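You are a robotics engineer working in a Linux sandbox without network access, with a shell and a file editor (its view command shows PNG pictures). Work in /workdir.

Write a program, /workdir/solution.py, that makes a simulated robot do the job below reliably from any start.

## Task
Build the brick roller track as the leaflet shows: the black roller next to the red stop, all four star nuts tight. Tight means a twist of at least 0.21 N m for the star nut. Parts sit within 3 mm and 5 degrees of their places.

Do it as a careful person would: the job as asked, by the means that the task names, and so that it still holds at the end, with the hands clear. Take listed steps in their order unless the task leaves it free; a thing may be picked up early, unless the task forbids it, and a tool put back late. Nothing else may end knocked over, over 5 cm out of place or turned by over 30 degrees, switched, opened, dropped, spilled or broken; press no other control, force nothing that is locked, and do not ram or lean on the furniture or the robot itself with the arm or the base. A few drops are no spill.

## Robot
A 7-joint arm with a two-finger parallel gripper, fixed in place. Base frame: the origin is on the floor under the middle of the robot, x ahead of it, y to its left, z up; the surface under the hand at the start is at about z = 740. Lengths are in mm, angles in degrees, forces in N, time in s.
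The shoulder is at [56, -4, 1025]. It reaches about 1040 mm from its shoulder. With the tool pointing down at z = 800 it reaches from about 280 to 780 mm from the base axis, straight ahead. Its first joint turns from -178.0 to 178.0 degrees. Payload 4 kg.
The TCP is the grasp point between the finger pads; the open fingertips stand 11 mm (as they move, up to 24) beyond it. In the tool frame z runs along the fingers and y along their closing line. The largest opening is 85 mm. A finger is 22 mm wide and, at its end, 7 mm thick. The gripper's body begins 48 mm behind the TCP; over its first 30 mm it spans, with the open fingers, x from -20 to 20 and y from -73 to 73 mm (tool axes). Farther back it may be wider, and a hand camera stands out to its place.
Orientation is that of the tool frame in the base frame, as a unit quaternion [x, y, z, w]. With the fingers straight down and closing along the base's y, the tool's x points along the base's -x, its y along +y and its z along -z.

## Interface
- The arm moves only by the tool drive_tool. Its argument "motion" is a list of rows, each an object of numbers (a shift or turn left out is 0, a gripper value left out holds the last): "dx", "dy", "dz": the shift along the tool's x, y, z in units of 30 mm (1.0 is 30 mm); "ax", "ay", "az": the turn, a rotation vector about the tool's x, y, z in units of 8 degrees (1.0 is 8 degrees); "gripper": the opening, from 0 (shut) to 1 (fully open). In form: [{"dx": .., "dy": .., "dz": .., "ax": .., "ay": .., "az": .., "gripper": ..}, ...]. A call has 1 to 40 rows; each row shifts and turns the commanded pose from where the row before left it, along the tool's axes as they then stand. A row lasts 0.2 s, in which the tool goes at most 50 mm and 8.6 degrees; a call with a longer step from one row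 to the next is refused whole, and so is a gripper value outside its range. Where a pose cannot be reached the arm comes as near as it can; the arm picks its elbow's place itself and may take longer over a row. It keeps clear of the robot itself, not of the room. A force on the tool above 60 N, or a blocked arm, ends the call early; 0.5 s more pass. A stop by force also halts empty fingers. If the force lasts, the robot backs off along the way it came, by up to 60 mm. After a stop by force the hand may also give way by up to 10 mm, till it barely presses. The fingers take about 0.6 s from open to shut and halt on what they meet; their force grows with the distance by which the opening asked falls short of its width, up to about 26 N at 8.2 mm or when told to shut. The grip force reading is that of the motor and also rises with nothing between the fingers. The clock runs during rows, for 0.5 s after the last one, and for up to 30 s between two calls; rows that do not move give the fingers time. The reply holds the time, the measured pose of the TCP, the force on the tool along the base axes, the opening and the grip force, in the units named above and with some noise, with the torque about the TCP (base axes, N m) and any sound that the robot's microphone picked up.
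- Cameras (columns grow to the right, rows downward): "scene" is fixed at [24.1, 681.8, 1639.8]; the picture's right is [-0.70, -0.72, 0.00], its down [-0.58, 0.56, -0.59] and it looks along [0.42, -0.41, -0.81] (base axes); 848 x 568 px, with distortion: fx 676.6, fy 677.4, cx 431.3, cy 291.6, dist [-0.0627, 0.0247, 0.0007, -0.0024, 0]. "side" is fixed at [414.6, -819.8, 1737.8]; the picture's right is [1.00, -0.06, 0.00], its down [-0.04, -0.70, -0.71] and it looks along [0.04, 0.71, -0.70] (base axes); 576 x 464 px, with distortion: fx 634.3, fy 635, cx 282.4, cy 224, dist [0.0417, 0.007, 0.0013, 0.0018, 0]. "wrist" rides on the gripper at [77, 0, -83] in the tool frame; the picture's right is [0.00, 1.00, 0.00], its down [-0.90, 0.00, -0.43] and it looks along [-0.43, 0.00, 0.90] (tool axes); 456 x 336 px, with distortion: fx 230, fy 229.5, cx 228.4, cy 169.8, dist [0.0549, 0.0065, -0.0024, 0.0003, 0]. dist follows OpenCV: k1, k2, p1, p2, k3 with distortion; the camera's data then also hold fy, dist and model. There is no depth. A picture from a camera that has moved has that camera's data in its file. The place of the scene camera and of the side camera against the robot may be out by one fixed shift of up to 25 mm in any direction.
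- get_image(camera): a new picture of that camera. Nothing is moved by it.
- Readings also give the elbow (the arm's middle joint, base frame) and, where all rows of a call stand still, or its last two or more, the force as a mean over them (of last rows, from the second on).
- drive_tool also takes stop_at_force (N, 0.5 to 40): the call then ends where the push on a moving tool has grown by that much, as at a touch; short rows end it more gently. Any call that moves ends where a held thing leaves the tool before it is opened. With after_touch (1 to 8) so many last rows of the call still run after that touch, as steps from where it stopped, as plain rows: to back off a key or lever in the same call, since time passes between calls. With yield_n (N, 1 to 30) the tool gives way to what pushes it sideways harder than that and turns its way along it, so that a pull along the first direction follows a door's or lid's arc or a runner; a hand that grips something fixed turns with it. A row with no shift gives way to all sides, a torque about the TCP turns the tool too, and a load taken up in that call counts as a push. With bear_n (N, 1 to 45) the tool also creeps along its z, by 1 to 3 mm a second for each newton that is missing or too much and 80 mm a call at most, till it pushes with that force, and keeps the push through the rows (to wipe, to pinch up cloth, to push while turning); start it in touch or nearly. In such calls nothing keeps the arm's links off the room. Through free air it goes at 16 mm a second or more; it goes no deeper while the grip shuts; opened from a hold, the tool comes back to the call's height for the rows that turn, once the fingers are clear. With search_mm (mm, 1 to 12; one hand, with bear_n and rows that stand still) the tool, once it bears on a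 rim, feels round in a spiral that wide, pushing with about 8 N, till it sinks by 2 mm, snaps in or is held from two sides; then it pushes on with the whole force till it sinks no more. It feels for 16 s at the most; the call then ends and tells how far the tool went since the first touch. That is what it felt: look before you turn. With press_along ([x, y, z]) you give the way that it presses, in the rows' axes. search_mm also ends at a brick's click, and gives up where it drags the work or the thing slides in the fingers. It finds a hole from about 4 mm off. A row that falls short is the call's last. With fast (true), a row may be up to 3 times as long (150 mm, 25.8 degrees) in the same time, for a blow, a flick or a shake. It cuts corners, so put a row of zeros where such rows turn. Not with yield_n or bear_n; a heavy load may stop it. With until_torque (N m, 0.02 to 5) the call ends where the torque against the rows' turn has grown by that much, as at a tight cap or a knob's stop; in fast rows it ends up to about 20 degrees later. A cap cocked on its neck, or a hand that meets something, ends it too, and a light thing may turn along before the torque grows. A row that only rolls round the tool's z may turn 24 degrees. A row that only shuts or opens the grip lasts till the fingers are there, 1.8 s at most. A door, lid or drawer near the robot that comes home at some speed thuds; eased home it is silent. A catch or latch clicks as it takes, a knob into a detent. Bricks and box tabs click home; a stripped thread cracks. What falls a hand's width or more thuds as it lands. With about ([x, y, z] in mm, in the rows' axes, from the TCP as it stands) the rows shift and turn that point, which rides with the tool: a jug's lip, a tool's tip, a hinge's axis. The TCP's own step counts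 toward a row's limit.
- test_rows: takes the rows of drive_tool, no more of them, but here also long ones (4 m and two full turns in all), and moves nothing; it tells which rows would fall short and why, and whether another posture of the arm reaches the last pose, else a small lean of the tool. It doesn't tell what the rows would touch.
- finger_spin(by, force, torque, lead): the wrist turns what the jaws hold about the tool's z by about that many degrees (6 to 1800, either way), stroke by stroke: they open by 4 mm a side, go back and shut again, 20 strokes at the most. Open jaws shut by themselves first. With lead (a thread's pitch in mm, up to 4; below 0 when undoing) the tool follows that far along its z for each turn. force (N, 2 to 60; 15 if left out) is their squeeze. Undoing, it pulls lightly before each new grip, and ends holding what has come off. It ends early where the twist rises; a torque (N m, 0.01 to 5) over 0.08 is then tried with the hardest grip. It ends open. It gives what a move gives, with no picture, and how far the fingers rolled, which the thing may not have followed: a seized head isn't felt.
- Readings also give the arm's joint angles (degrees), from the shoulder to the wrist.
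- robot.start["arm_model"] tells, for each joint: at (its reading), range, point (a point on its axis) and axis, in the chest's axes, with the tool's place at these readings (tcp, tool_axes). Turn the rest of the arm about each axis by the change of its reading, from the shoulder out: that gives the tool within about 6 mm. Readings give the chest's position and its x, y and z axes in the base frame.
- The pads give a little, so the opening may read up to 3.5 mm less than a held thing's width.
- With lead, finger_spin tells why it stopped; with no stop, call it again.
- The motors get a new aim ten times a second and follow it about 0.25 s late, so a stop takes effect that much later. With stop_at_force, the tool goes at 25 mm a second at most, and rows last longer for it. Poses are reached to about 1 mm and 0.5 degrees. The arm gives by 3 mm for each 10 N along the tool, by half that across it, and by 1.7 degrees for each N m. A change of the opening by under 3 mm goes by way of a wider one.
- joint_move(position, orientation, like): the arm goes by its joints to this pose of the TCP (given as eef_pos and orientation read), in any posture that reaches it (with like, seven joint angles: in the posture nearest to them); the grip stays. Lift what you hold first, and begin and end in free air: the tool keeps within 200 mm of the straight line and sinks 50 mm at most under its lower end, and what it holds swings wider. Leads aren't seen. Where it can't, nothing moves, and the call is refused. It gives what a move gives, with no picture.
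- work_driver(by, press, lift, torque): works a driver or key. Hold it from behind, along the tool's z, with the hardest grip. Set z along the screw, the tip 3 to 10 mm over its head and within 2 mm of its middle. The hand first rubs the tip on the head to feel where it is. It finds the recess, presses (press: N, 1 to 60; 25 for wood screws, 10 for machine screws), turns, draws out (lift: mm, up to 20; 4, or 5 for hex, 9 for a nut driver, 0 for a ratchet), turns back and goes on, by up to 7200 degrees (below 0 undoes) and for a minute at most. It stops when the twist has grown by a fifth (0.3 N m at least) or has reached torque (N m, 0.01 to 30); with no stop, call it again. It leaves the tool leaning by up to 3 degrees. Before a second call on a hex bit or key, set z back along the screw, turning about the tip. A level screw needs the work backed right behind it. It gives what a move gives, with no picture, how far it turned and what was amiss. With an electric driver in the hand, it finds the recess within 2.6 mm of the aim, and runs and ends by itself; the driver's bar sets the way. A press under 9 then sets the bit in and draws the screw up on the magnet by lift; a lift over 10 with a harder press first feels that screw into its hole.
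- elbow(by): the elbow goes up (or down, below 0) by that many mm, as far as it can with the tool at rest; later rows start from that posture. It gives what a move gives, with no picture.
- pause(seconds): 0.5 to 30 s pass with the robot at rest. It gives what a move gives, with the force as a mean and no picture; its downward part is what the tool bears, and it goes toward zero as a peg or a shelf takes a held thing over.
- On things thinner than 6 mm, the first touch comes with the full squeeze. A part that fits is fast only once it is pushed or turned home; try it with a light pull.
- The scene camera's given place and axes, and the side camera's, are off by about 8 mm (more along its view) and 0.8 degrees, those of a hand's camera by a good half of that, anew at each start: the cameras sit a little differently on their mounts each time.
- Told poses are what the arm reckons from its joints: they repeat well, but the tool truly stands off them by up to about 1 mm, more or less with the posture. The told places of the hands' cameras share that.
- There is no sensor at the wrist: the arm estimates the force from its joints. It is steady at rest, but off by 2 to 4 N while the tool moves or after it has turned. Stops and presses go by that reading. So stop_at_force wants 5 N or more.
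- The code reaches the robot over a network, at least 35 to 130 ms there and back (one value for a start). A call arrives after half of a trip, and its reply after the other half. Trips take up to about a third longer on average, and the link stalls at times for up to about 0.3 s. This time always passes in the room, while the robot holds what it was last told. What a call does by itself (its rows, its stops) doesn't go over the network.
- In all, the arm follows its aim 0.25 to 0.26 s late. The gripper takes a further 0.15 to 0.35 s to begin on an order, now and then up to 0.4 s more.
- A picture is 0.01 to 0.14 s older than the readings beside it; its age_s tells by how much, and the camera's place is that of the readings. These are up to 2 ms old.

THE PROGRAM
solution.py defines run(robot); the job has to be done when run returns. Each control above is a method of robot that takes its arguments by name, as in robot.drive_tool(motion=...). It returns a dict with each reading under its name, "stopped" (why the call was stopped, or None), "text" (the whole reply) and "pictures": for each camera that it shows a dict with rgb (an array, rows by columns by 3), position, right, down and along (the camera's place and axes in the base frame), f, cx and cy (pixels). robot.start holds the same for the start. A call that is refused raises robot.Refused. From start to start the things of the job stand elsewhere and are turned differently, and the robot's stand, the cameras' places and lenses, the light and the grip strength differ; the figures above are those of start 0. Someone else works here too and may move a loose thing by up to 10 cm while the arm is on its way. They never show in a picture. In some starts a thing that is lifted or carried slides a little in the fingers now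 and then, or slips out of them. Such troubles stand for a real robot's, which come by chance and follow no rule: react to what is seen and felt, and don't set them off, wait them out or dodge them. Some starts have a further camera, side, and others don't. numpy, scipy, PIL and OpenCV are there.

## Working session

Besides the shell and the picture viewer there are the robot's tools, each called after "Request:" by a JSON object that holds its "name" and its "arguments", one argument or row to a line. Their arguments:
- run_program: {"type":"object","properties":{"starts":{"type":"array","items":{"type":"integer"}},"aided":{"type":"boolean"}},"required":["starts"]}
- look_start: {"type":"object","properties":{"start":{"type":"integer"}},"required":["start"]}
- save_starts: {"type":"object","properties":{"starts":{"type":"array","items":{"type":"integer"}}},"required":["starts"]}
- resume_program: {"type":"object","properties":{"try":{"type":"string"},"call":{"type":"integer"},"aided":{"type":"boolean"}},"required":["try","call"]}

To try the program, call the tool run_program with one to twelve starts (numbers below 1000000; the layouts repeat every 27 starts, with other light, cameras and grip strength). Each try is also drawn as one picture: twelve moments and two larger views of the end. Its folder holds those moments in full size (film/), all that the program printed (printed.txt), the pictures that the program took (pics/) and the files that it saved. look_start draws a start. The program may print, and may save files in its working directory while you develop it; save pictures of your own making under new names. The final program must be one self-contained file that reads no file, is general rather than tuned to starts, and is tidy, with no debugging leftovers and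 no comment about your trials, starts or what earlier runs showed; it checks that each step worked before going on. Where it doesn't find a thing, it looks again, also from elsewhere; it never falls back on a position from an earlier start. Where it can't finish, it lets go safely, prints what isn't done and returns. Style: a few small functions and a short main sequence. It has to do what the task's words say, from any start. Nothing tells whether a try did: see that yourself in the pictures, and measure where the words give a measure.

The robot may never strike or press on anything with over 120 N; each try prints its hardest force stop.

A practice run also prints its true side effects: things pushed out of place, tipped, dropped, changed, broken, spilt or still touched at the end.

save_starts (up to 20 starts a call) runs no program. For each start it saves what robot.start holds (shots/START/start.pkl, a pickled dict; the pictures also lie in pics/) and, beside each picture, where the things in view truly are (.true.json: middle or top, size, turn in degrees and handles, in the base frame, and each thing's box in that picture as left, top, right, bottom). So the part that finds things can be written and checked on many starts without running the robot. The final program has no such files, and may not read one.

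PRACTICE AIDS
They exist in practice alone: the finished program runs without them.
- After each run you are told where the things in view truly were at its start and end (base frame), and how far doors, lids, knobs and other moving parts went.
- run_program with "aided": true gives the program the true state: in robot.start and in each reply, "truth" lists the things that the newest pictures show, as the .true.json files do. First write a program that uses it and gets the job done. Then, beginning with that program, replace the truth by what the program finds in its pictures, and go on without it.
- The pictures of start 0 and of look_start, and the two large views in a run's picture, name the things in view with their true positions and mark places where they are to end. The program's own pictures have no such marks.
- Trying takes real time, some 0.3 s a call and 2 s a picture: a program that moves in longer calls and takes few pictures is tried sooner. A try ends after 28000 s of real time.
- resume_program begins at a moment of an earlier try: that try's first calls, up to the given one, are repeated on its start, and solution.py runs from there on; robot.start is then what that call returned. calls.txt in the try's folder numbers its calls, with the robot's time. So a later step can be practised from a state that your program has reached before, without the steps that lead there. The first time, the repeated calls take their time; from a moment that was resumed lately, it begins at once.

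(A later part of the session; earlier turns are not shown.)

```bash
cd /workdir; sed -n 1,420p solution.py
```

```text
"""Builds the brick roller track with the wrist camera alone.

Poses are 4 x 4 matrices in the base frame, in mm and degrees. A part's frame lies in its
middle, with x along its length and z up as it sits in the finished track.
"""
from collections import namedtuple
from contextlib import suppress
from dataclasses import dataclass, replace
from functools import cached_property, lru_cache
from itertools import islice, product
from random import random

import cv2
import numpy as np
from numpy.linalg import inv, norm
from scipy.spatial.transform import Rotation

TABLE = 740.0
ALONG, ACROSS, UP = np.eye(3)


class Trouble(Exception):
    """A step did not work."""


# ------------------------------------------------------------------ poses and solids

def frame(at=(0, 0, 0), turn=(0, 0, 0)):
    """The pose at this place, turned by this rotation vector."""
    pose = np.eye(4)
    pose[:3, :3] = Rotation.from_rotvec(turn, degrees=True).as_matrix()
    pose[:3, 3] = at
    return pose


def twist(pose):
    """The shift and the rotation vector of a pose, as six numbers."""
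    return np.r_[pose[:3, 3], Rotation.from_matrix(pose[:3, :3]).as_rotvec(degrees=True)]


def apply(pose, points):
    return np.asarray(points, float) @ pose[:3, :3].T + pose[:3, 3]


def raised(pose, height):
    return frame((0, 0, height)) @ pose


def apart(a, b):
    return norm(a[:3, 3] - b[:3, 3])


def unit(vectors):
    return vectors / (norm(vectors, axis=-1, keepdims=True) + 1e-9)


def polar(radius, angle):
    return np.stack([radius * np.cos(np.radians(angle)), radius * np.sin(np.radians(angle))], -1)


Solid = namedtuple("Solid", "pose half radius")  # a box whose edges along z may be rounded


def box(at, size, radius=0, turn=(0, 0, 0)):
    return Solid(frame(at, turn), np.array(size) / 2, radius)


def moved(pose, solids):
    return [s._replace(pose=pose @ s.pose) for s in solids]


def corners(solid):
    return apply(solid.pose, np.array(list(product((-1, 1), repeat=3))) * solid.half)


def distance(solid, points):
    """How far the points are outside the solid; below zero inside it."""
    q = np.abs((points - solid.pose[:3, 3]) @ solid.pose[:3, :3]) - solid.half
    u, v = q[..., 0] + solid.radius, q[..., 1] + solid.radius
    flat = np.hypot(np.maximum(u, 0), np.maximum(v, 0)) + np.minimum(np.maximum(u, v), 0)
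    return np.maximum(flat - solid.radius, q[..., 2])


def skin(solids, step):
    """Points spread over the surfaces of the solids."""
    cloud = []
    for s in solids:
        axes = [np.linspace(-h, h, int(2 * h / step) + 2) for h in s.half]
        p = np.stack(np.meshgrid(*axes), -1).reshape(-1, 3)
        p = p[(np.abs(p) > s.half - 1e-6).any(1)]
        core = np.clip(p[:, :2], s.radius - s.half[:2], s.half[:2] - s.radius)
        out = p[:, :2] - core
        p[:, :2] = core + unit(out) * np.minimum(norm(out, axis=1, keepdims=True), s.radius)
        cloud.append(apply(s.pose, p))
    return np.vstack(cloud)


def clearance(solids, points):
    """The least distance of the points from the solids, up to 30 mm."""
    low, high = points.min(0) - 30, points.max(0) + 30
    least = 30.0
    for s in solids:
        span = np.abs(s.pose[:3, :3]) @ s.half
        if (s.pose[:3, 3] + span > low).all() and (s.pose[:3, 3] - span < high).all():
            least = min(least, distance(s, points).min())
    return least


def in_sight(eye, points, solids):
    """Which of the points no solid hides from the eye."""
    seen = np.ones(len(points), bool)
    points = points + 3 * unit(eye - points)
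    for s in solids:
        near, far = ((p - s.pose[:3, 3]) @ s.pose[:3, :3] for p in (points, eye))
        cuts = [(side * (s.half + 1) - near) / (far - near + 1e-9) for side in (1, -1)]
        seen &= np.maximum(np.minimum(*cuts).max(1), 0) > np.minimum(np.maximum(*cuts).min(1), 1)
    return seen


# ------------------------------------------------------------------ the parts

def prism_edges(polygon, height, pose=np.eye(4), step=5):
    """Points on a prism's edges, each with the edge's direction and its two faces' normals."""
    a = np.c_[polygon, np.zeros(len(polygon))]
    along = np.roll(a, -1, 0) - a
    out = unit(np.cross(along, UP))
    edges = []
    for i in range(len(a)):
        for k in shares(norm(along[i]), step):
            edges += [(a[i] + k * along[i] + side * height / 2 * UP, unit(along[i]), out[i], side * UP)
                      for side in (1, -1)]
        edges += [(a[i] + (k - 0.5) * height * UP, UP, out[i], out[i - 1]) for k in shares(height, step)]
    edges = np.array(edges) @ pose[:3, :3].T
    edges[:, 0] += pose[:3, 3]
    return edges


def shares(length, step):
    count = max(1, round(length / step))
    return (np.arange(count) + 0.5) / count


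def ring_edges(centres, radius, light_inside=False):
    """Points on circles that lie in level faces, with direction, bright side and face normal."""
    edges = []
    for centre, angle in product(centres, range(0, 360, 15)):
        out = np.r_[polar(1, angle), 0]
        edges.append((centre + radius * out, np.cross((0, 0, 1), out),
                      -out if light_inside else out, (0, 0, np.sign(centre[2]))))
    return np.array(edges).reshape(-1, 4, 3)


def rectangle(length, width):
    return np.array([(1, -1), (1, 1), (-1, 1), (-1, -1)]) * (length / 2, width / 2)


def circle(radius):
    return polar(radius, np.arange(0, 360, 15))


def hole_pair(offset, height, radius):
    return ring_edges(list(product((offset, -offset), (0,), (height / 2, -height / 2))), radius)


@dataclass(eq=False)
class Kind:
    name: str
    count: int
    size: tuple
    colour: str
    outline: np.ndarray
    marks: np.ndarray  # edges between light and dark: holes, and the mouths of slots
    solids: list
    ups: tuple = (UP, ACROSS)  # the directions in it that can point up when it lies on the table

    @cached_property
    def points(self):
        return skin(self.solids, 8)

    @property
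    def ends(self):
        """Two points near its ends, or twice its middle if it is round."""
        return np.outer((1, -1), ALONG) * (self.size[0] / 2 - 15) * (self.size[0] > 40)


def plain_kind(name, count, size, colour, marks):
    return Kind(name, count, size, colour, prism_edges(rectangle(*size[:2]), size[2]), marks,
                [box((0, 0, 0), size)])


SLOTS = (104, 52, 0, -52, -104)
STUDS = [(135, -62), (-135, 62), (-135, -62), (135, 62)]
STUD_TOP = 99
PIN_LINE = 142
NO_MARKS = ring_edges([], 0)

BED = plain_kind("track bed", 1, (330, 150, 8), "grey", NO_MARKS)
BED.solids += [box((x, y, STUD_TOP / 2), (8, 8, STUD_TOP), 4) for x, y in STUDS]
BED.solids += [box((PIN_LINE, y, 12), (6, 6, 24), 3) for y in (26, -26)]
KEEPER = plain_kind("keeper bar", 2, (300, 16, 10), "grey", hole_pair(135, 10, 4.5))
RAIL = plain_kind("guide rail", 2, (300, 18, 14), "yellow", hole_pair(135, 14, 4.5))
STOP = plain_kind("end stop", 1, (84, 16, 70), "red", hole_pair(26, 70, 3.5))
PLATE = plain_kind("side plate", 2, (300, 16, 40), "blue", hole_pair(135, 40, 4.5))
NOTCH = [(6.5, 20), (4.5, 16), (4.5, 6), (-4.5, 6), (-4.5, 16), (-6.5, 20)]
PLATE.outline = prism_edges([(150, -20), (150, 20), *[(s + x, z) for s in SLOTS for x, z in NOTCH],
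                             (-150, 20), (-150, -20)], 16, frame(turn=(90, 0, 0)))
PLATE.outline = PLATE.outline[(np.abs(PLATE.outline[:, 0, 1]) > 7.9) | (np.abs(PLATE.outline[:, 0, 0]) > 140)]
PLATE.marks = np.vstack([PLATE.marks, [((s + 6.5 * side, y, 20), (0, 1, 0), (side, 0, 0), (-0.9 * side, 0, 0.4))
                                       for s, side, y in product(SLOTS, (1, -1), range(-5, 6, 2))]])
GLEAM = np.array([((end * x, 2.5 * side, 2), ALONG, -side * ACROSS, UP)  # of a roller's axle; no mark to measure by
                  for end, x, side in product((1, -1), range(53, 66, 3), (1, -1))], float)
ROLLER = Kind("roller", 5, (100, 32, 32), "grey", prism_edges(circle(16), 100, frame(turn=(0, 90, 0))),
              NO_MARKS, [box((0, 0, 0), (32, 32, 100), 16, (0, 90, 0)),
                         box((0, 0, 0), (8, 8, 134), 4, (0, 90, 0))])
FACES = [(0, 0, 10), (0, 0, -10)]
SPACER = Kind("spacer", 4, (18, 18, 20), "white", prism_edges(circle(9), 20),
              np.vstack([ring_edges(FACES, 4.4), ring_edges(FACES, 9, True)]),
              [box((0, 0, 0), (18, 18, 20), 9)])
BARREL = np.array([(9 * out + z * UP, np.cross(UP, out), -np.sign(z) * UP, out)  # the marks of a spacer on its side
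                   for out, z in product(np.c_[polar(1, np.arange(0, 360, 10)), np.zeros(36)], (10, -10))])
LOBES = np.arange(0, 360, 10)
NUT = Kind("star nut", 4, (32, 32, 19), "grey",
           prism_edges(polar(14.1 + 1.6 * np.cos(np.radians(6 * LOBES)), LOBES), 12, frame((0, 0, 3.5))),
           np.vstack([ring_edges([(0, 0, 9.5)], 4.7), ring_edges([(0, 0, -9.5)], 3.6),
                      ring_edges([(0, 0, -9.5)], 8.2, True)]),
           [box((0, 0, 3.5), (32, 32, 12), 16), box((0, 0, 0), (16, 16, 19), 8)])
BOSS = prism_edges(circle(8), 7, frame((0, 0, -6)))  # the brass foot of a nut
NUT.ups = (UP, -UP, ALONG, ACROSS, np.array([0.66, 0, 0.75]), np.array([0, 0.66, 0.75]))
PLATE.ups, ROLLER.ups = (UP, ACROSS, -UP), (UP,)
KINDS = (PLATE, RAIL, STOP, KEEPER, ROLLER, SPACER, NUT)

SEATS = {PLATE: [frame((0, y, 24)) for y in (-62, 62)],  # in the bed's frame, in the order of work
         STOP: [frame((PIN_LINE, 0, 39), (0, 0, 90))],
         ROLLER: [frame((x, 0, 34), (0, 0, 90)) for x in SLOTS],
         KEEPER: [frame((0, y, 49)) for y in (-62, 62)],
         SPACER: [frame((*stud, 64)) for stud in STUDS],
         RAIL: [frame((0, y, 81)) for y in (-62, 62)],
         NUT: [frame((*stud, 104.5)) for stud in STUDS]}  # on the start of the thread


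def lowest(kind, pose):
    return apply(pose, kind.points)[:, 2].min()


def lying(kind, up, at=(0, 0), yaw=0):
    """The pose of a part that rests on the table with this of its directions pointing up."""
    pitch, roll = np.degrees([-np.arcsin(up[0]), np.arctan2(up[1], up[2])])
    return (frame((*at, TABLE - (kind.points @ up).min()), (0, 0, yaw))
            @ frame(turn=(0, pitch, 0)) @ frame(turn=(roll, 0, 0)))


@dataclass(eq=False)
class Thing:
    kind: Kind
    pose: np.ndarray
    black: bool = False
    astray: bool = False  # found again after it was lost

    @property
    def solids(self):
        return moved(self.pose, self.kind.solids)


def can_roll(thing):
    return thing.kind is ROLLER or thing.kind is SPACER and abs(thing.pose[2, 2]) < 0.7


def solids_of(things):
    return [solid for thing in things for solid in thing.solids]


def shift(things, motion):
    for thing in things:
        thing.pose = motion @ thing.pose


# ------------------------------------------------------------------ the hand's shape

OPEN = 85
BODY = [box((0, 0, -101), (80, 80, 78), 40), box((0, 0, -250), (94, 94, 220), 47),
        box((65, 0, -165), (42, 92, 42)), box((85, 0, -96), (40, 30, 40)), box((-47, 0, -102), (26, 36, 36))]


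def fingertip(opening):
    """How far the fingertips stand beyond the TCP."""
    return np.sqrt(57 ** 2 - (opening / 2 - 6) ** 2) - 33


def fingers(opening):
    """The fingers and their links as solids in the tool's frame."""
    tip, gap = fingertip(opening), opening / 2
    links = 62 + opening / 7
    spans = [(11, gap, gap + 8, tip - 15, tip), (11, gap, gap + 14, tip - 38, tip - 15),
             (14, gap, gap + 32, tip - 58, tip - 38), (20, gap, (gap + 36 + links) / 2, -50, tip - 58),
             (20, 0, links, -95, -50)]
    return [box((0, side * (y0 + y1) / 2, (z0 + z1) / 2), (2 * x, y1 - y0, z1 - z0))
            for (x, y0, y1, z0, z1), side in product(spans, (1, -1))]


@lru_cache(None)
def hand_points(opening):
    return np.vstack([skin(fingers(opening), 5), skin(BODY, 12)])


# ------------------------------------------------------------------ pictures

def log_colour(rgb):
    """The logarithms of red to green and of blue to green."""
    log = np.log(rgb + 6)
    return log[..., ::2] - log[..., 1:2]


def ramp(values, low, high):
    return np.clip((values - low) / (high - low), 0, 1).astype(np.float32)


def tool_pose(reading):
    return frame(reading["eef_pos"], Rotation.from_quat(reading["orientation"]).as_rotvec(degrees=True))


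class Camera:
    """What is known of the wrist camera: its seat on the hand and the wood's colour in it."""

    def __init__(self, start):
        picture = start["pictures"]["wrist"]
        axes = Rotation.from_matrix(np.transpose([picture[k] for k in ("right", "down", "along")]))
        self.mount = inv(tool_pose(start)) @ frame(picture["position"], axes.as_rotvec(degrees=True))
        self.wood = None

    def learn_wood(self, views):
        """Takes the wood's colour from the warmer half of what lies on the table's level ahead."""
        ahead = np.dstack(np.meshgrid(np.linspace(480, 780, 40), np.linspace(-250, 650, 90), [TABLE]))
        colours = np.vstack([sample(log_colour(v.rgb), v.pixels(ahead))[sample(v.clear, v.pixels(ahead)) > 0.9]
                             for v in views])
        warmth = colours[:, 0] - colours[:, 1]
        self.wood = np.median(colours[warmth > np.percentile(warmth, 40)], 0)


class View:
    """A wrist picture with the hand's pose; a close one is of a part in the hand."""

    def __init__(self, camera, picture, hand, opening, close=False):
        self.camera, self.picture, self.hand, self.close = camera, picture, hand, close
        self.rgb, self.maps = np.float32(picture["rgb"]), {}
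        self.clear = np.pad(np.ones(np.subtract(self.rgb.shape[:2], 6), np.float32), 3)
        self.clear = self.beside(moved(hand, fingers(opening)), 2)  # where no finger is

    @property
    def pose(self):
        return self.hand @ self.camera.mount

    def pixels(self, points):
        """Where these points of the base frame show in the picture."""
        q, lens = apply(inv(self.pose), points), self.picture
        x, y = (np.clip(q[..., i] / np.maximum(q[..., 2], 1), -3, 3) for i in (0, 1))
        k1, k2, p1, p2, _ = lens["dist"]
        r2 = x * x + y * y
        scale = 1 + k1 * r2 + k2 * r2 * r2
        return np.stack([lens["f"] * (x * scale + 2 * p1 * x * y + p2 * (r2 + 2 * x * x)) + lens["cx"],
                         lens["fy"] * (y * scale + 2 * p2 * x * y + p1 * (r2 + 2 * y * y)) + lens["cy"]], -1)

    def beside(self, solids, margin=0):
        """The clear pixels that show none of the solids."""
        clear = self.clear.copy()
        for solid in solids:
            outline = self.pixels(corners(solid._replace(half=solid.half + margin)))
            cv2.fillConvexPoly(clear, cv2.convexHull(outline.round().astype(np.int32)), 0)
        return clear

    def colour(self, name):
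        """How much each pixel is of that colour, from 0 to 1; "light" is plain brightness."""
        if not self.maps:
            tint = log_colour(self.rgb) - self.camera.wood
            wooden = tint[norm(tint, axis=-1) < 0.1]
            red, blue = np.moveaxis(tint - (np.median(wooden, 0) if len(wooden) > 5000 else 0), -1, 0)
            cool = 3 * blue - 1.9 * red
            green = self.rgb[..., 1].astype(np.uint8)
            light = np.float32((green + 6.0) / (cv2.medianBlur(green, 71) + 6.0))
            grey = np.minimum(ramp(cool, 0.1, 0.85), ramp(cool, 1.8, 1.25))
            greyish, wood = ramp(grey, 0, 0.4), ramp(np.hypot(red, blue), 0.16, 0.06)
            self.maps = dict(blue=ramp(cool, 1.0, 2.0), yellow=ramp(cool, -0.4, -1.4), red=ramp(red, 0.12, 0.42),
                             grey=grey, white=ramp(light, 0.9, 1.6) * greyish, wood=wood, other=1 - wood,
                             light=light, log=np.log(self.rgb[..., 1] + 6),
                             black=ramp(green / np.average(green, weights=wood + 1e-4), 0.8, 0.45) * greyish)
        return self.maps[name]


def sample(image, pixels):
    pixels = pixels.astype(np.float32)
    return cv2.remap(image, pixels[..., 0], pixels[..., 1], cv2.INTER_LINEAR)


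# ------------------------------------------------------------------ fitting a part to pictures

def outline_in_sight(outline, eye, others):
    """The edges that make up a part's silhouette for the eye, as far as the others do not hide them."""
    points, along, first, second = outline.transpose(1, 0, 2)
    rim = ((eye - points) * first).sum(1) * ((eye - points) * second).sum(1) < 0
    return np.stack([points, along, first + second])[:, rim & in_sight(eye, points, others)]


def edges_in_sight(view, thing, others, gleam=False):
    """Of the outlines and then the marks: the points, their directions and the way their map falls, and that map."""
    kind, eye = thing.kind, apply(inv(thing.pose), view.pose[:3, 3])
    others, marks = moved(inv(thing.pose), others), kind.marks
    if can_roll(thing):
        marks = BARREL if kind is SPACER else GLEAM if gleam else marks
    yield outline_in_sight(kind.outline, eye, others), kind.colour
    if kind is NUT and thing.astray:
        yield outline_in_sight(BOSS, eye, [*others, box((0, 0, 3.5), (26, 26, 10))]), "yellow"
    points, along, bright, face = marks.transpose(1, 0, 2)
    seen = ((unit(eye - points) * face).sum(1) > 0.35) & in_sight(eye, points, others)
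    yield np.stack([points, along, -bright])[:, seen], "log" if kind is NUT else "light"


def views_of(views, things, others=()):
    """Each view with each thing, and those edges of the thing that are in sight there."""
    return [(view, thing, list(edges_in_sight(view, thing, [*others, *solids_of(t for t in things if t is not thing)])))
            for view, thing in product(views, things)]
```

```bash
cd /workdir; sed -n 420,900p solution.py
```

```text
def find_edges(view, thing, edges, colour, reach):
    """Rows of: model point, pixels per mm across the edge, offset of the edge seen, placed by colour."""
    pose = thing.pose
    points = apply(pose, edges[0])
    pixels = view.pixels(points)
    slope = np.stack([view.pixels(points + step) - pixels for step in np.eye(3) / 10], -1) * 10
    tangent, outward = (np.einsum("nij,nj->ni", slope, v @ pose[:3, :3].T) for v in edges[1:])
    across = unit(tangent[:, ::-1] * (1, -1))
    across *= np.sign((across * outward).sum(1, keepdims=True))
    steps = np.arange(-reach - 1.5, reach + 1.6, 0.5)
    line = pixels[:, None] + steps[:, None] * across[:, None]
    steps = steps[2:-2]

    def falls(image):
        profile = sum(sample(image, line + k * unit(tangent)[:, None]) for k in (-1, 0, 1)) / 3
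        return profile[:, :-4] - profile[:, 4:]

    def centre(weight):
        return (weight * steps).sum(1) / (weight.sum(1) + 1e-9)

    fall = np.maximum(falls(view.colour(colour)), 0)
    if thing.astray and colour == "grey":  # it may lie on other grey parts
        contrast = falls(view.colour("log"))
        fall += np.clip(-contrast if thing.kind is NUT else np.abs(contrast), 0, 0.4)
    peak = steps[np.argmax(fall * np.exp(-0.5 * (steps / reach) ** 2), 1)]
    weight = fall ** 2 * (np.abs(steps - peak[:, None]) < 1.6)
    offset = centre(weight)
    for _ in range(3 * view.close):  # where nothing crowds an edge, the plain picture places it best
        offset = centre((falls(view.rgb) ** 2).sum(-1) * np.exp(-0.5 * ((steps - offset[:, None]) / 1.5) ** 2))
    offset[(weight.max(1) < 0.15 ** 2) | (np.abs(peak) > reach)] = np.nan
    seen = sample(view.clear, line)[:, len(steps) // 2 - 1:len(steps) // 2 + 6].min(1) > 0.9
    by_colour = np.full(len(points), colour not in ("light", "log") and not view.close)
    return np.c_[points, np.einsum("ni,nij->nj", across, slope), offset, by_colour][seen]


def motion_slopes(edges, pivot):
    """How the edges' pixels move with small shifts and turns about the pivot's axes."""
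    slope, arm = edges[:, 3:6] @ pivot[:3, :3], apply(inv(pivot), edges[:, :3])
    return np.c_[slope, np.radians(np.cross(arm, slope))]


def edges_found(view, thing, groups, reach):
    return np.vstack([np.zeros((0, 8))] + [find_edges(view, thing, edges, colour, reach)
                                           for edges, colour in groups if edges.size])


def robust_step(slopes, offsets, reach, done=0):
    """Least squares that outliers do not sway; each unknown is held to about 1 from where it began."""
    step = np.zeros(slopes.shape[1])
    for tolerance in np.geomspace(reach, reach / 4, 8):
        weighted = slopes.T / (1 + ((offsets - slopes @ step) / tolerance) ** 2) ** 2
        step = np.linalg.solve(weighted @ slopes + np.eye(len(step)), weighted @ offsets - done)
    return step


def nudge(thing, pivot, change):
    thing.pose = pivot @ frame(change[:3], change[3:6]) @ inv(pivot) @ thing.pose


LEVEL = (20, 20, 0, 0, 0, 10)
RESTING = (20, 20, 1, 0, 0, 10)
FREE = (20, 20, 20, 20, 20, 20)
BLUR = 0.5  # pixels by which a colour's outline may seem wider or narrower
CAMERA_SLACK = (5, 5, 5, 1, 1, 1)
ARM_SLACK = (0.6, 0.6, 0.6, 0.07, 0.07, 0.07)


def fit(views, thing, slack=LEVEL, reaches=(6, 4, 3, 2, 2), others=(), pivot=None, riders=()):
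    """Moves the thing with its riders, as far as its slack about the pivot lets it, onto their edges in the views.

    Returns the share of edges that agree.
    """
    pairs = views_of(views, [thing, *riders], others)
    pivot = frame(thing.pose[:3, 3]) if pivot is None else pivot
    slack, done = np.r_[slack, BLUR], np.zeros(7)
    for reach in reaches:
        edges = np.vstack([edges_found(*pair, reach) for pair in pairs])
        found = edges[~np.isnan(edges[:, 6])]
        if len(found) < 10:
            return 0.0
        slopes = np.c_[motion_slopes(found, pivot), found[:, 7]] * slack
        step = robust_step(slopes, found[:, 6], reach, done)
        done[:6] += step[:6]
        for part in (thing, *riders):
            nudge(part, pivot, step * slack)
        pivot = pivot @ frame((step * slack)[:3])
    return float((np.abs(found[:, 6] - slopes @ step) < 1).sum() / len(edges))


def calibrate(views, things):
    """Corrects the camera's seat and the things' places together, allowing for the arm's error in each view."""
    pairs, slack = views_of(views, things), np.r_[LEVEL, BLUR]
    for reach in (6, 4, 3, 2, 2):
        rows = []
        for view, thing, groups in pairs:
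            found = edges_found(view, thing, groups, reach)
            own = np.c_[motion_slopes(found, frame(thing.pose[:3, 3])), found[:, 7]] * slack
            rows.append(np.c_[found[:, 6], -motion_slopes(found, view.pose) * CAMERA_SLACK,
                              np.kron([t is thing for t in things], own),
                              np.kron([v is view for v in views], motion_slopes(found, view.hand) * ARM_SLACK)])
        rows = np.vstack(rows)
        rows = rows[~np.isnan(rows[:, 0])]
        step = robust_step(rows[:, 1:], rows[:, 0], reach)
        views[0].camera.mount = views[0].camera.mount @ frame(*np.split(step[:6] * CAMERA_SLACK, 2))
        for thing, change in zip(things, step[6:6 + 7 * len(things)].reshape(-1, 7)):
            nudge(thing, frame(thing.pose[:3, 3]), change * slack)


def fit_nut(views, nut, slack=LEVEL):
    """Fits a star nut whose turn is not known."""
    tries = [Thing(NUT, nut.pose @ frame(turn=(0, 0, yaw))) for yaw in (0, 15, 30, 45)]
    scores = [fit(views, thing, slack, (5, 4, 3, 2, 2)) for thing in tries]
    nut.pose = tries[np.argmax(scores)].pose
    return max(scores)


def marks_agree(views, thing, others):
    """The share of the thing's marks that the views show, or a half where they would not show any."""
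    marks = [(view, list(edges_in_sight(view, thing, others, gleam=True))[1:]) for view in views]
    offsets = np.concatenate([edges_found(view, thing, groups, 2)[:, 6] for view, groups in marks])
    return (np.sum(np.abs(offsets) < 1.2) + 4) / (len(offsets) + 8)


def fit_lie(views, thing, others):
    """Fits a part that may lie on any side or lean on something; a long one may also lie farther along."""
    def best_of(guesses):
        tries = []
        for guess in guesses:
            tried = replace(thing, pose=guess)
            for slack, handicap in ((RESTING, 0), (FREE, 0.07)):
                agreement = fit(views, tried, slack, (10, 6, 4, 3, 2), others)
                if kind is ROLLER:
                    tried.pose = tried.pose @ frame(turn=(-np.degrees(np.arctan2(*tried.pose[2, 1:3])), 0, 0))
                tries.append((0.7 * agreement + 0.3 * marks_agree(views, tried, others) - handicap, tried.pose))
        return max(tries, key=lambda entry: entry[0] + 0.04 * (lowest(kind, entry[1]) < TABLE + 2))

    kind, at = thing.kind, thing.pose[:2, 3]
    lift = lowest(kind, thing.pose) - TABLE
    lifts = (lift, 0) if 2 < lift < 15 else (lift,)
    yaws = np.degrees(np.arctan2(*thing.pose[1::-1, 0])) + np.arange(0, 360, 180 if kind.size[0] > 40 else 40)
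    pitches = (0, 20) if kind is ROLLER else (0,)
    lies = [raised(lying(kind, up, at, yaw), lift) @ frame(turn=(0, pitch, 0))
            for up, yaw, pitch, lift in product(kind.ups, yaws, pitches, lifts)]
    agreement, thing.pose = best_of([thing.pose, *lies])
    if kind.size[0] > 200 and agreement > 0.3:
        rolled = [thing.pose @ frame(turn=(roll, 0, 0)) for roll in range(0, 360, 90)]
        agreement, thing.pose = best_of(raised(pose, lowest(kind, thing.pose) - lowest(kind, pose)) for pose in rolled)
        agreement, thing.pose = best_of(thing.pose @ frame(ALONG * along) for along in range(-52, 53, 13))
    return agreement


# ------------------------------------------------------------------ searching the table

CELL = 2.0
LEAFLET_WIDTH = 420
GRID = np.stack(np.meshgrid(np.arange(150, 1150, CELL), np.arange(-700, 1100, CELL), indexing="ij"), -1)


def mosaic(views, colour, height, known=()):
    """A top-down map of a colour at this height above the table, with the known solids left out."""
    points = np.dstack([GRID, np.full(GRID.shape[:2], TABLE + height)])
    total, weights = 0, 1e-6
    for view in views:
        pixels = view.pixels(points)
        weight = sample(view.beside(known), pixels) * unit(view.pose[:3, 3] - points)[..., 2] ** 8
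        total, weights = total + weight * sample(view.colour(colour), pixels), weights + weight
    return (total / weights).astype(np.float32)


def template(length, width, yaw):
    """Plus over a part's footprint and minus over a band around it."""
    reach = int(np.hypot(length, width) / 2 / CELL) + 8
    cells = np.arange(-reach, reach + 1) * CELL
    points = np.stack(np.meshgrid(cells, cells, [0], indexing="ij"), -1)[:, :, 0]
    outside = distance(box((0, 0, 0), (length, width, 999), width / 2 * (length < 40), (0, 0, yaw)), points)
    inner, band = outside < -1, (outside > 4) & (outside < 13)
    return (inner / inner.sum() - band / band.sum()).astype(np.float32)


def candidates(views, kind, allowed=True, up=UP, lift=0, colour=None, known=()):
    """Places on or over the table where the views show something like this kind in this lie, the likeliest first."""
    length, width, height = np.abs(lying(kind, up)[:3, :3]) @ kind.size
    level = lift + (height - 3 if length < 40 else height / 2 + 3 * (kind is ROLLER))
    image = mosaic(views, colour or kind.colour, level, known)
    yaws = np.arange(0, 180, 450 / length) if length > 40 else [0]
    score, turn = np.full(image.shape, -1, np.float32), np.zeros(image.shape)
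    for yaw in yaws:
        response = cv2.filter2D(image, -1, template(length, width, yaw))
        turn[response > score] = yaw
        score = np.maximum(score, response)
    score *= allowed
    for _ in range(40):
        cell = np.unravel_index(score.argmax(), score.shape)
        if score[cell] < 0.25:
            return
        yield float(score[cell]), Thing(kind, raised(lying(kind, up, GRID[cell], turn[cell]), lift))
        around = box((*GRID[cell], TABLE), (length * 1.2 + 16, width * 1.2 + 16, 9), turn=(0, 0, turn[cell]))
        score[distance(around, np.dstack([GRID, GRID[..., 0] * 0 + TABLE])) < 0] = -1


def run_of(flags, start):
    """The first and last index of the run of true flags around the start, bridging small gaps."""
    flags = cv2.morphologyEx(flags.astype(np.uint8)[None], cv2.MORPH_CLOSE, np.ones((1, 15)))[0]
    gaps = np.r_[-1, np.flatnonzero(flags == 0), len(flags)]
    return gaps[gaps < start].max() + 1, gaps[gaps > start].min() - 1


def find_room(views, bed):
    """The table's top, and as solids the wall behind it and the leaflet that stands behind the bed."""
    wood = mosaic(views, "wood", 0)
    xs, ys = GRID[:, 0, 0], GRID[0, :, 1]
    x, y = bed.pose[:2, 3]
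    row, column = np.searchsorted(xs, x), np.searchsorted(ys, y)
    beside = (np.abs(ys - y) > 300) & (np.abs(ys - y) < 520)
    front, back = xs[list(run_of(np.percentile(wood[:, beside], 65, axis=1) > 0.5, row))]
    share = np.percentile(wood[(xs > front + 10) & (xs < back - 10)], 75, axis=0)
    right, left = ys[list(run_of((share > 0.5) | (np.abs(ys - y) < 400), column))]
    fall = -np.gradient(np.median(wood[:, np.abs(ys - y) < 120], 1))
    foot = xs[np.argmax(fall * (xs > x + 70) * (xs < x + 160))]
    paper = 0.5 - wood[(xs > foot + 3) & (xs < foot + 15)].mean(0)
    pattern = np.pad(np.ones(int(LEAFLET_WIDTH / CELL)), 6, constant_values=-3)
    match = np.where(np.abs(ys - y) < 250, np.convolve(paper, pattern, "same"), -np.inf)
    leaflet = frame((foot, ys[match.argmax()], TABLE), (0, 16, 0))
    top = box(((front + back) / 2, (right + left) / 2, TABLE - 25), (back - front, left - right, 50))
    wall = box((back + 50, y, 1300), (100, 3000, 1200))
    hung = box((back - 25, y, 1500), (50, 3000, 880))  # room for whatever stands out from the wall
    return top, [*moved(leaflet, [box((15, 0, 150), (30, LEAFLET_WIDTH + 6, 310))]), wall, hung]


# ------------------------------------------------------------------ the arm

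SHOULDER = np.array([60.0, 0, 1025])
UPPER_ARM, FOREARM, HAND_LENGTH, REACH = 421, 314, 309.5, 729


def hand_at(at, yaw, tilt=0):
    """Fingers down; at yaw 0 the camera is on the -x side, and a positive tilt raises it."""
    return frame(at, (0, 0, yaw)) @ frame(turn=(0, 180 + tilt, 0))


def bearing(point):
    return np.degrees(np.arctan2(point[1] - SHOULDER[1], point[0] - SHOULDER[0]))


def wrist_of(hand):
    return hand[:3, 3] - HAND_LENGTH * hand[:3, 2]


def heading(hand):
    """The yaw of the closing line, counted so that turning to it never crosses the wrist's stop."""
    outward = bearing(wrist_of(hand))
    return outward + (np.degrees(np.arctan2(-hand[0, 1], hand[1, 1])) - outward) % 360 - 360


def roll_of(hand):
    """How far the wrist is rolled from where the camera faces outward."""
    return abs(heading(hand) + 180 - bearing(wrist_of(hand)))


def in_reach(hand, margin=0):
    """Whether the arm gets there with its elbow up and its wrist bent downward and in range."""
    line = wrist_of(hand) - SHOULDER
    span = norm(line)
    if not 290 + margin < span < REACH - margin or norm(line[:2]) < 150:
        return False
    line /= span
    along = (span ** 2 + UPPER_ARM ** 2 - FOREARM ** 2) / (2 * span)
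    forearm = unit((span - along) * line - np.sqrt(UPPER_ARM ** 2 - along ** 2) * unit(UP - line[2] * line))
    bend = np.degrees(np.arccos(forearm @ hand[:3, 2]))
    downward = np.cross(forearm, hand[:3, 2]) @ unit(np.cross(UP, line)) > margin / 40
    return downward and bend < 114 - margin and roll_of(hand) < 160 - 2 * margin


def path(start, goal, step=45, long_way=False):
    """Poses a row apart along the straight line; long_way turns the way the wrist's stop allows."""
    spin = heading(goal) - heading(start) if long_way else 0
    rest = twist(inv(frame(turn=(0, 0, spin)) @ start) @ goal)[3:]
    count = int(max(apart(start, goal) / step, (abs(spin) + norm(rest)) / 8)) + 1
    poses = []
    for k in np.arange(1, count + 1) / count:
        poses.append(frame(turn=(0, 0, spin * k)) @ start @ frame(turn=rest * k))
        poses[-1][:3, 3] = start[:3, 3] * (1 - k) + goal[:3, 3] * k
    return poses


def rows_for(start, moves):
    """The rows for these poses and openings of the fingers, and the pose at their end."""
    rows = []
    for move in moves:
        if np.isscalar(move):
            rows.append({"gripper": min(move / OPEN, 1.0)})
        else:
            step = twist(inv(start) @ move) / (30, 30, 30, 8, 8, 8)
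            rows.append(dict(zip(("dx", "dy", "dz", "ax", "ay", "az"), step.tolist())))
            start = move
    return rows, start


class Arm:
    """Moves by poses in the base frame. The aim is the pose last commanded; a load pushes the tool off it."""

    def __init__(self, robot):
        self.robot, self.reading = robot, robot.start
        self.camera = Camera(robot.start)
        self.aim = self.pose
        self.load = self.hold = None  # the thing in the hand, and its pose in the tool's frame

    @property
    def pose(self):
        return tool_pose(self.reading)

    @property
    def width(self):
        return self.reading["width"]

    def call(self, control, **arguments):
        try:
            return getattr(self.robot, control)(**arguments)
        except self.robot.Refused as refusal:
            raise Trouble(refusal) from None

    def can_follow(self, poses):
        rows, _ = rows_for(self.aim, poses[::-(len(poses) // 40 + 1)][::-1])
        return "would fall short" not in self.call("test_rows", motion=rows)

    def follow(self, moves, opening=None, rest=0, **options):
        """Drives through poses and openings of the fingers; false where a stop that was asked for ended it."""
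        moves = moves + moves[-1:] * rest
        for first in range(0, len(moves), 40):
            rows, aim = rows_for(self.aim, moves[first:first + 40])
            if opening is not None:
                rows[0]["gripper"] = min(opening / OPEN, 1.0)
            self.reading = self.call("drive_tool", motion=rows, **options)
            stopped, miss = self.reading["stopped"], twist(inv(aim) @ self.pose)
            if stopped or norm(miss[:3]) > 8 + norm(self.reading["wrist_force"]) or norm(miss[3:]) > 6:
                self.aim = self.pose
                if options and stopped and "left the tool" not in stopped:
                    return False
                raise Trouble(stopped or "the arm fell short of its way")
            self.aim = aim
        return True

    def go(self, goal, step=45, **options):
        return self.follow(path(self.aim, goal, step), **options)

    def rise(self, height, step=45, **options):
        return self.go(raised(self.aim, height), step, **options)

    def correct(self, goal, step=45, **options):
        """Moves by as much as the tool is measured to be off the goal."""
        self.aim = self.pose
        return self.go(goal, step, rest=2, **options)

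    def grip(self, opening):
        self.follow([opening])

    def look(self):
        picture = self.call("get_image", camera="wrist")["pictures"]["wrist"]
        return View(self.camera, picture, self.pose, min(self.width, OPEN), close=bool(self.load))

    def pose_at(self, angles):
        """The tool's pose at these joint angles."""
        start, model = self.robot.start, self.robot.start["arm_model"]
        pose = chest = frame(start["chest position"])
        for angle, at, point, axis in zip(angles, model["at"], model["point"], model["axis"]):
            pose = pose @ frame(point, np.multiply(axis, angle - at)) @ frame(np.negative(point))
        return pose @ inv(chest) @ tool_pose(start)

    def move_joints(self, angles):
        """Goes by the joints to these angles, unless the arm finds no way there."""
        pose = self.pose_at(angles)
        with suppress(self.robot.Refused):
            self.reading = self.robot.joint_move(position=pose[:3, 3].tolist(), like=angles.tolist(),
                                                 orientation=Rotation.from_matrix(pose[:3, :3]).as_quat().tolist())
            self.aim = self.pose
            if self.reading["stopped"]:
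                raise Trouble(self.reading["stopped"])

    def points(self, opening=0):
        """Points on the hand and its load, in the tool's frame."""
        points = hand_points(round(min(OPEN, max(self.width, opening))))
        return np.vstack([points, apply(self.hold, self.load.kind.points)]) if self.load else points

# ------------------------------------------------------------------ the bench and ways across it

class Bench:
    """All that is known to stand on the table."""

    def __init__(self, bed, top, room):
        self.bed, self.top, self.room = bed, top, room
        self.loose, self.seated, self.rack = [], [], []
        self.cleared = []  # the neighbours that were moved aside for the part in hand
        self.setbacks = 0  # of the step in hand

    def whim(self):
        """A chance cost, so that a choice that keeps failing is not made again and again."""
        return 10 * max(0, self.setbacks - 1) * random()

    @property
    def track(self):
        return [self.bed, *self.seated]

    def parts(self, without=None):
        return solids_of(thing for thing in self.track + self.loose if thing is not without)

    def obstacles(self, without=None):
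        return [self.top, *self.room, *self.rack, *self.parts(without)]


def hand_clearance(hand, opening, solids):
    return clearance(solids, apply(hand, hand_points(round(opening))))


def drawn_in(hand, radius=REACH, always=False):
    """The pose moved level till it is in reach and the wrist no farther out than this, or always just so far."""
    x, y, z = wrist_of(hand) - SHOULDER
    out, radius = np.array([x, y, 0]), min(radius, np.sqrt((REACH - 2) ** 2 - z ** 2))
    return frame(unit(out) * radius - out) @ hand if always or norm(out) > radius else hand


def routes(start, goal, solids, points):
    """Ways up, across and down on which these points of hand and load stay clear, over the studs if they can."""
    room = min(12, *(clearance(solids, apply(pose, points)) - 1 for pose in (start, goal)))
    for level, radius in product((860, 900, 950, 1010, 1060, 825, 790, 0), (None, 560, 440)):
        first, last = (drawn_in(raised(pose, max(0, level - apply(pose, points)[:, 2].min())))
                       for pose in (start, goal))
        stops = [first, last, goal]
        if radius:
            inner = path(drawn_in(first, radius), drawn_in(last, radius), long_way=True)
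            stops[1:1] = drawn_in(first, radius), drawn_in(inner[len(inner) // 2], radius, always=True), inner[-1]
        onward = [pose for a, b in zip(stops, stops[1:]) for pose in path(a, b, long_way=True)]
        poses = path(start, first) + onward
        if all(in_reach(pose) for pose in onward) and all(
                clearance(solids, apply(pose, points)) > room
                for a, b in zip([start, *poses], poses) for pose in path(a, b, 20)):
            yield [b for a, b in zip([start, *poses], poses) if not np.allclose(a, b)] or [goal]


def unwind(arm, solids):
    """Lifts the hand and takes the arm by its joints into the posture of rest, on a clear one of a few ways."""
    with suppress(Trouble):
        arm.go(drawn_in(raised(arm.aim, max(0, 1050 - arm.aim[2, 3]))))
    now, points = np.array(arm.reading["joint angles"]), arm.points()
    rest = np.array([np.clip(bearing(wrist_of(arm.pose)), -20, 50), 20, 0, 90, 0, 60, 0])

    def way(leading, step):
        stops = now, np.where(np.isin(range(1, 8), leading), rest, now), rest
        return [angles for a, b in zip(stops, stops[1:])
                for angles in np.linspace(a, b, int(np.ceil(np.abs(b - a).max() / step)) + 1)[1:]]

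    leading = max(([], [5, 6, 7], [4, 5, 6], [1, 2, 3, 4], [2, 4], [2]), key=lambda joints: min(
        [15] + [clearance(solids, apply(arm.pose_at(angles), points)) for angles in way(joints, 5)]))
    for angles in way(leading, 40):
        arm.move_joints(angles)


def travel(arm, bench, goal, opening=None, onward=()):
    """Takes the hand and its load to the goal by a clear way, into a posture from which it reaches the onward poses."""
    solids, points = bench.obstacles(arm.load), arm.points(opening or 0)
    for unwound in (False, True):
        if unwound:
            unwind(arm, solids)
        arm.aim = arm.pose
        for poses in islice(routes(arm.aim, goal, solids, points), 8):
            if arm.can_follow([*poses, *onward]):
                return arm.follow(poses, opening, rest=2)
    raise Trouble("no clear way for the hand")


# ------------------------------------------------------------------ choosing a grasp

# A grasp's hand is the hand's pose in the part's frame. Its swing is the turn that closing the fingers gives the part;
# a rough grasp may turn the part any way.
Grasp = namedtuple("Grasp", "cost hand width swing rough", defaults=(0, False))
QUARTER_TURNS = Rotation.create_group("O").as_matrix()
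PLAY = 12  # how much wider than a part the fingers open


def turned(rotation):
```

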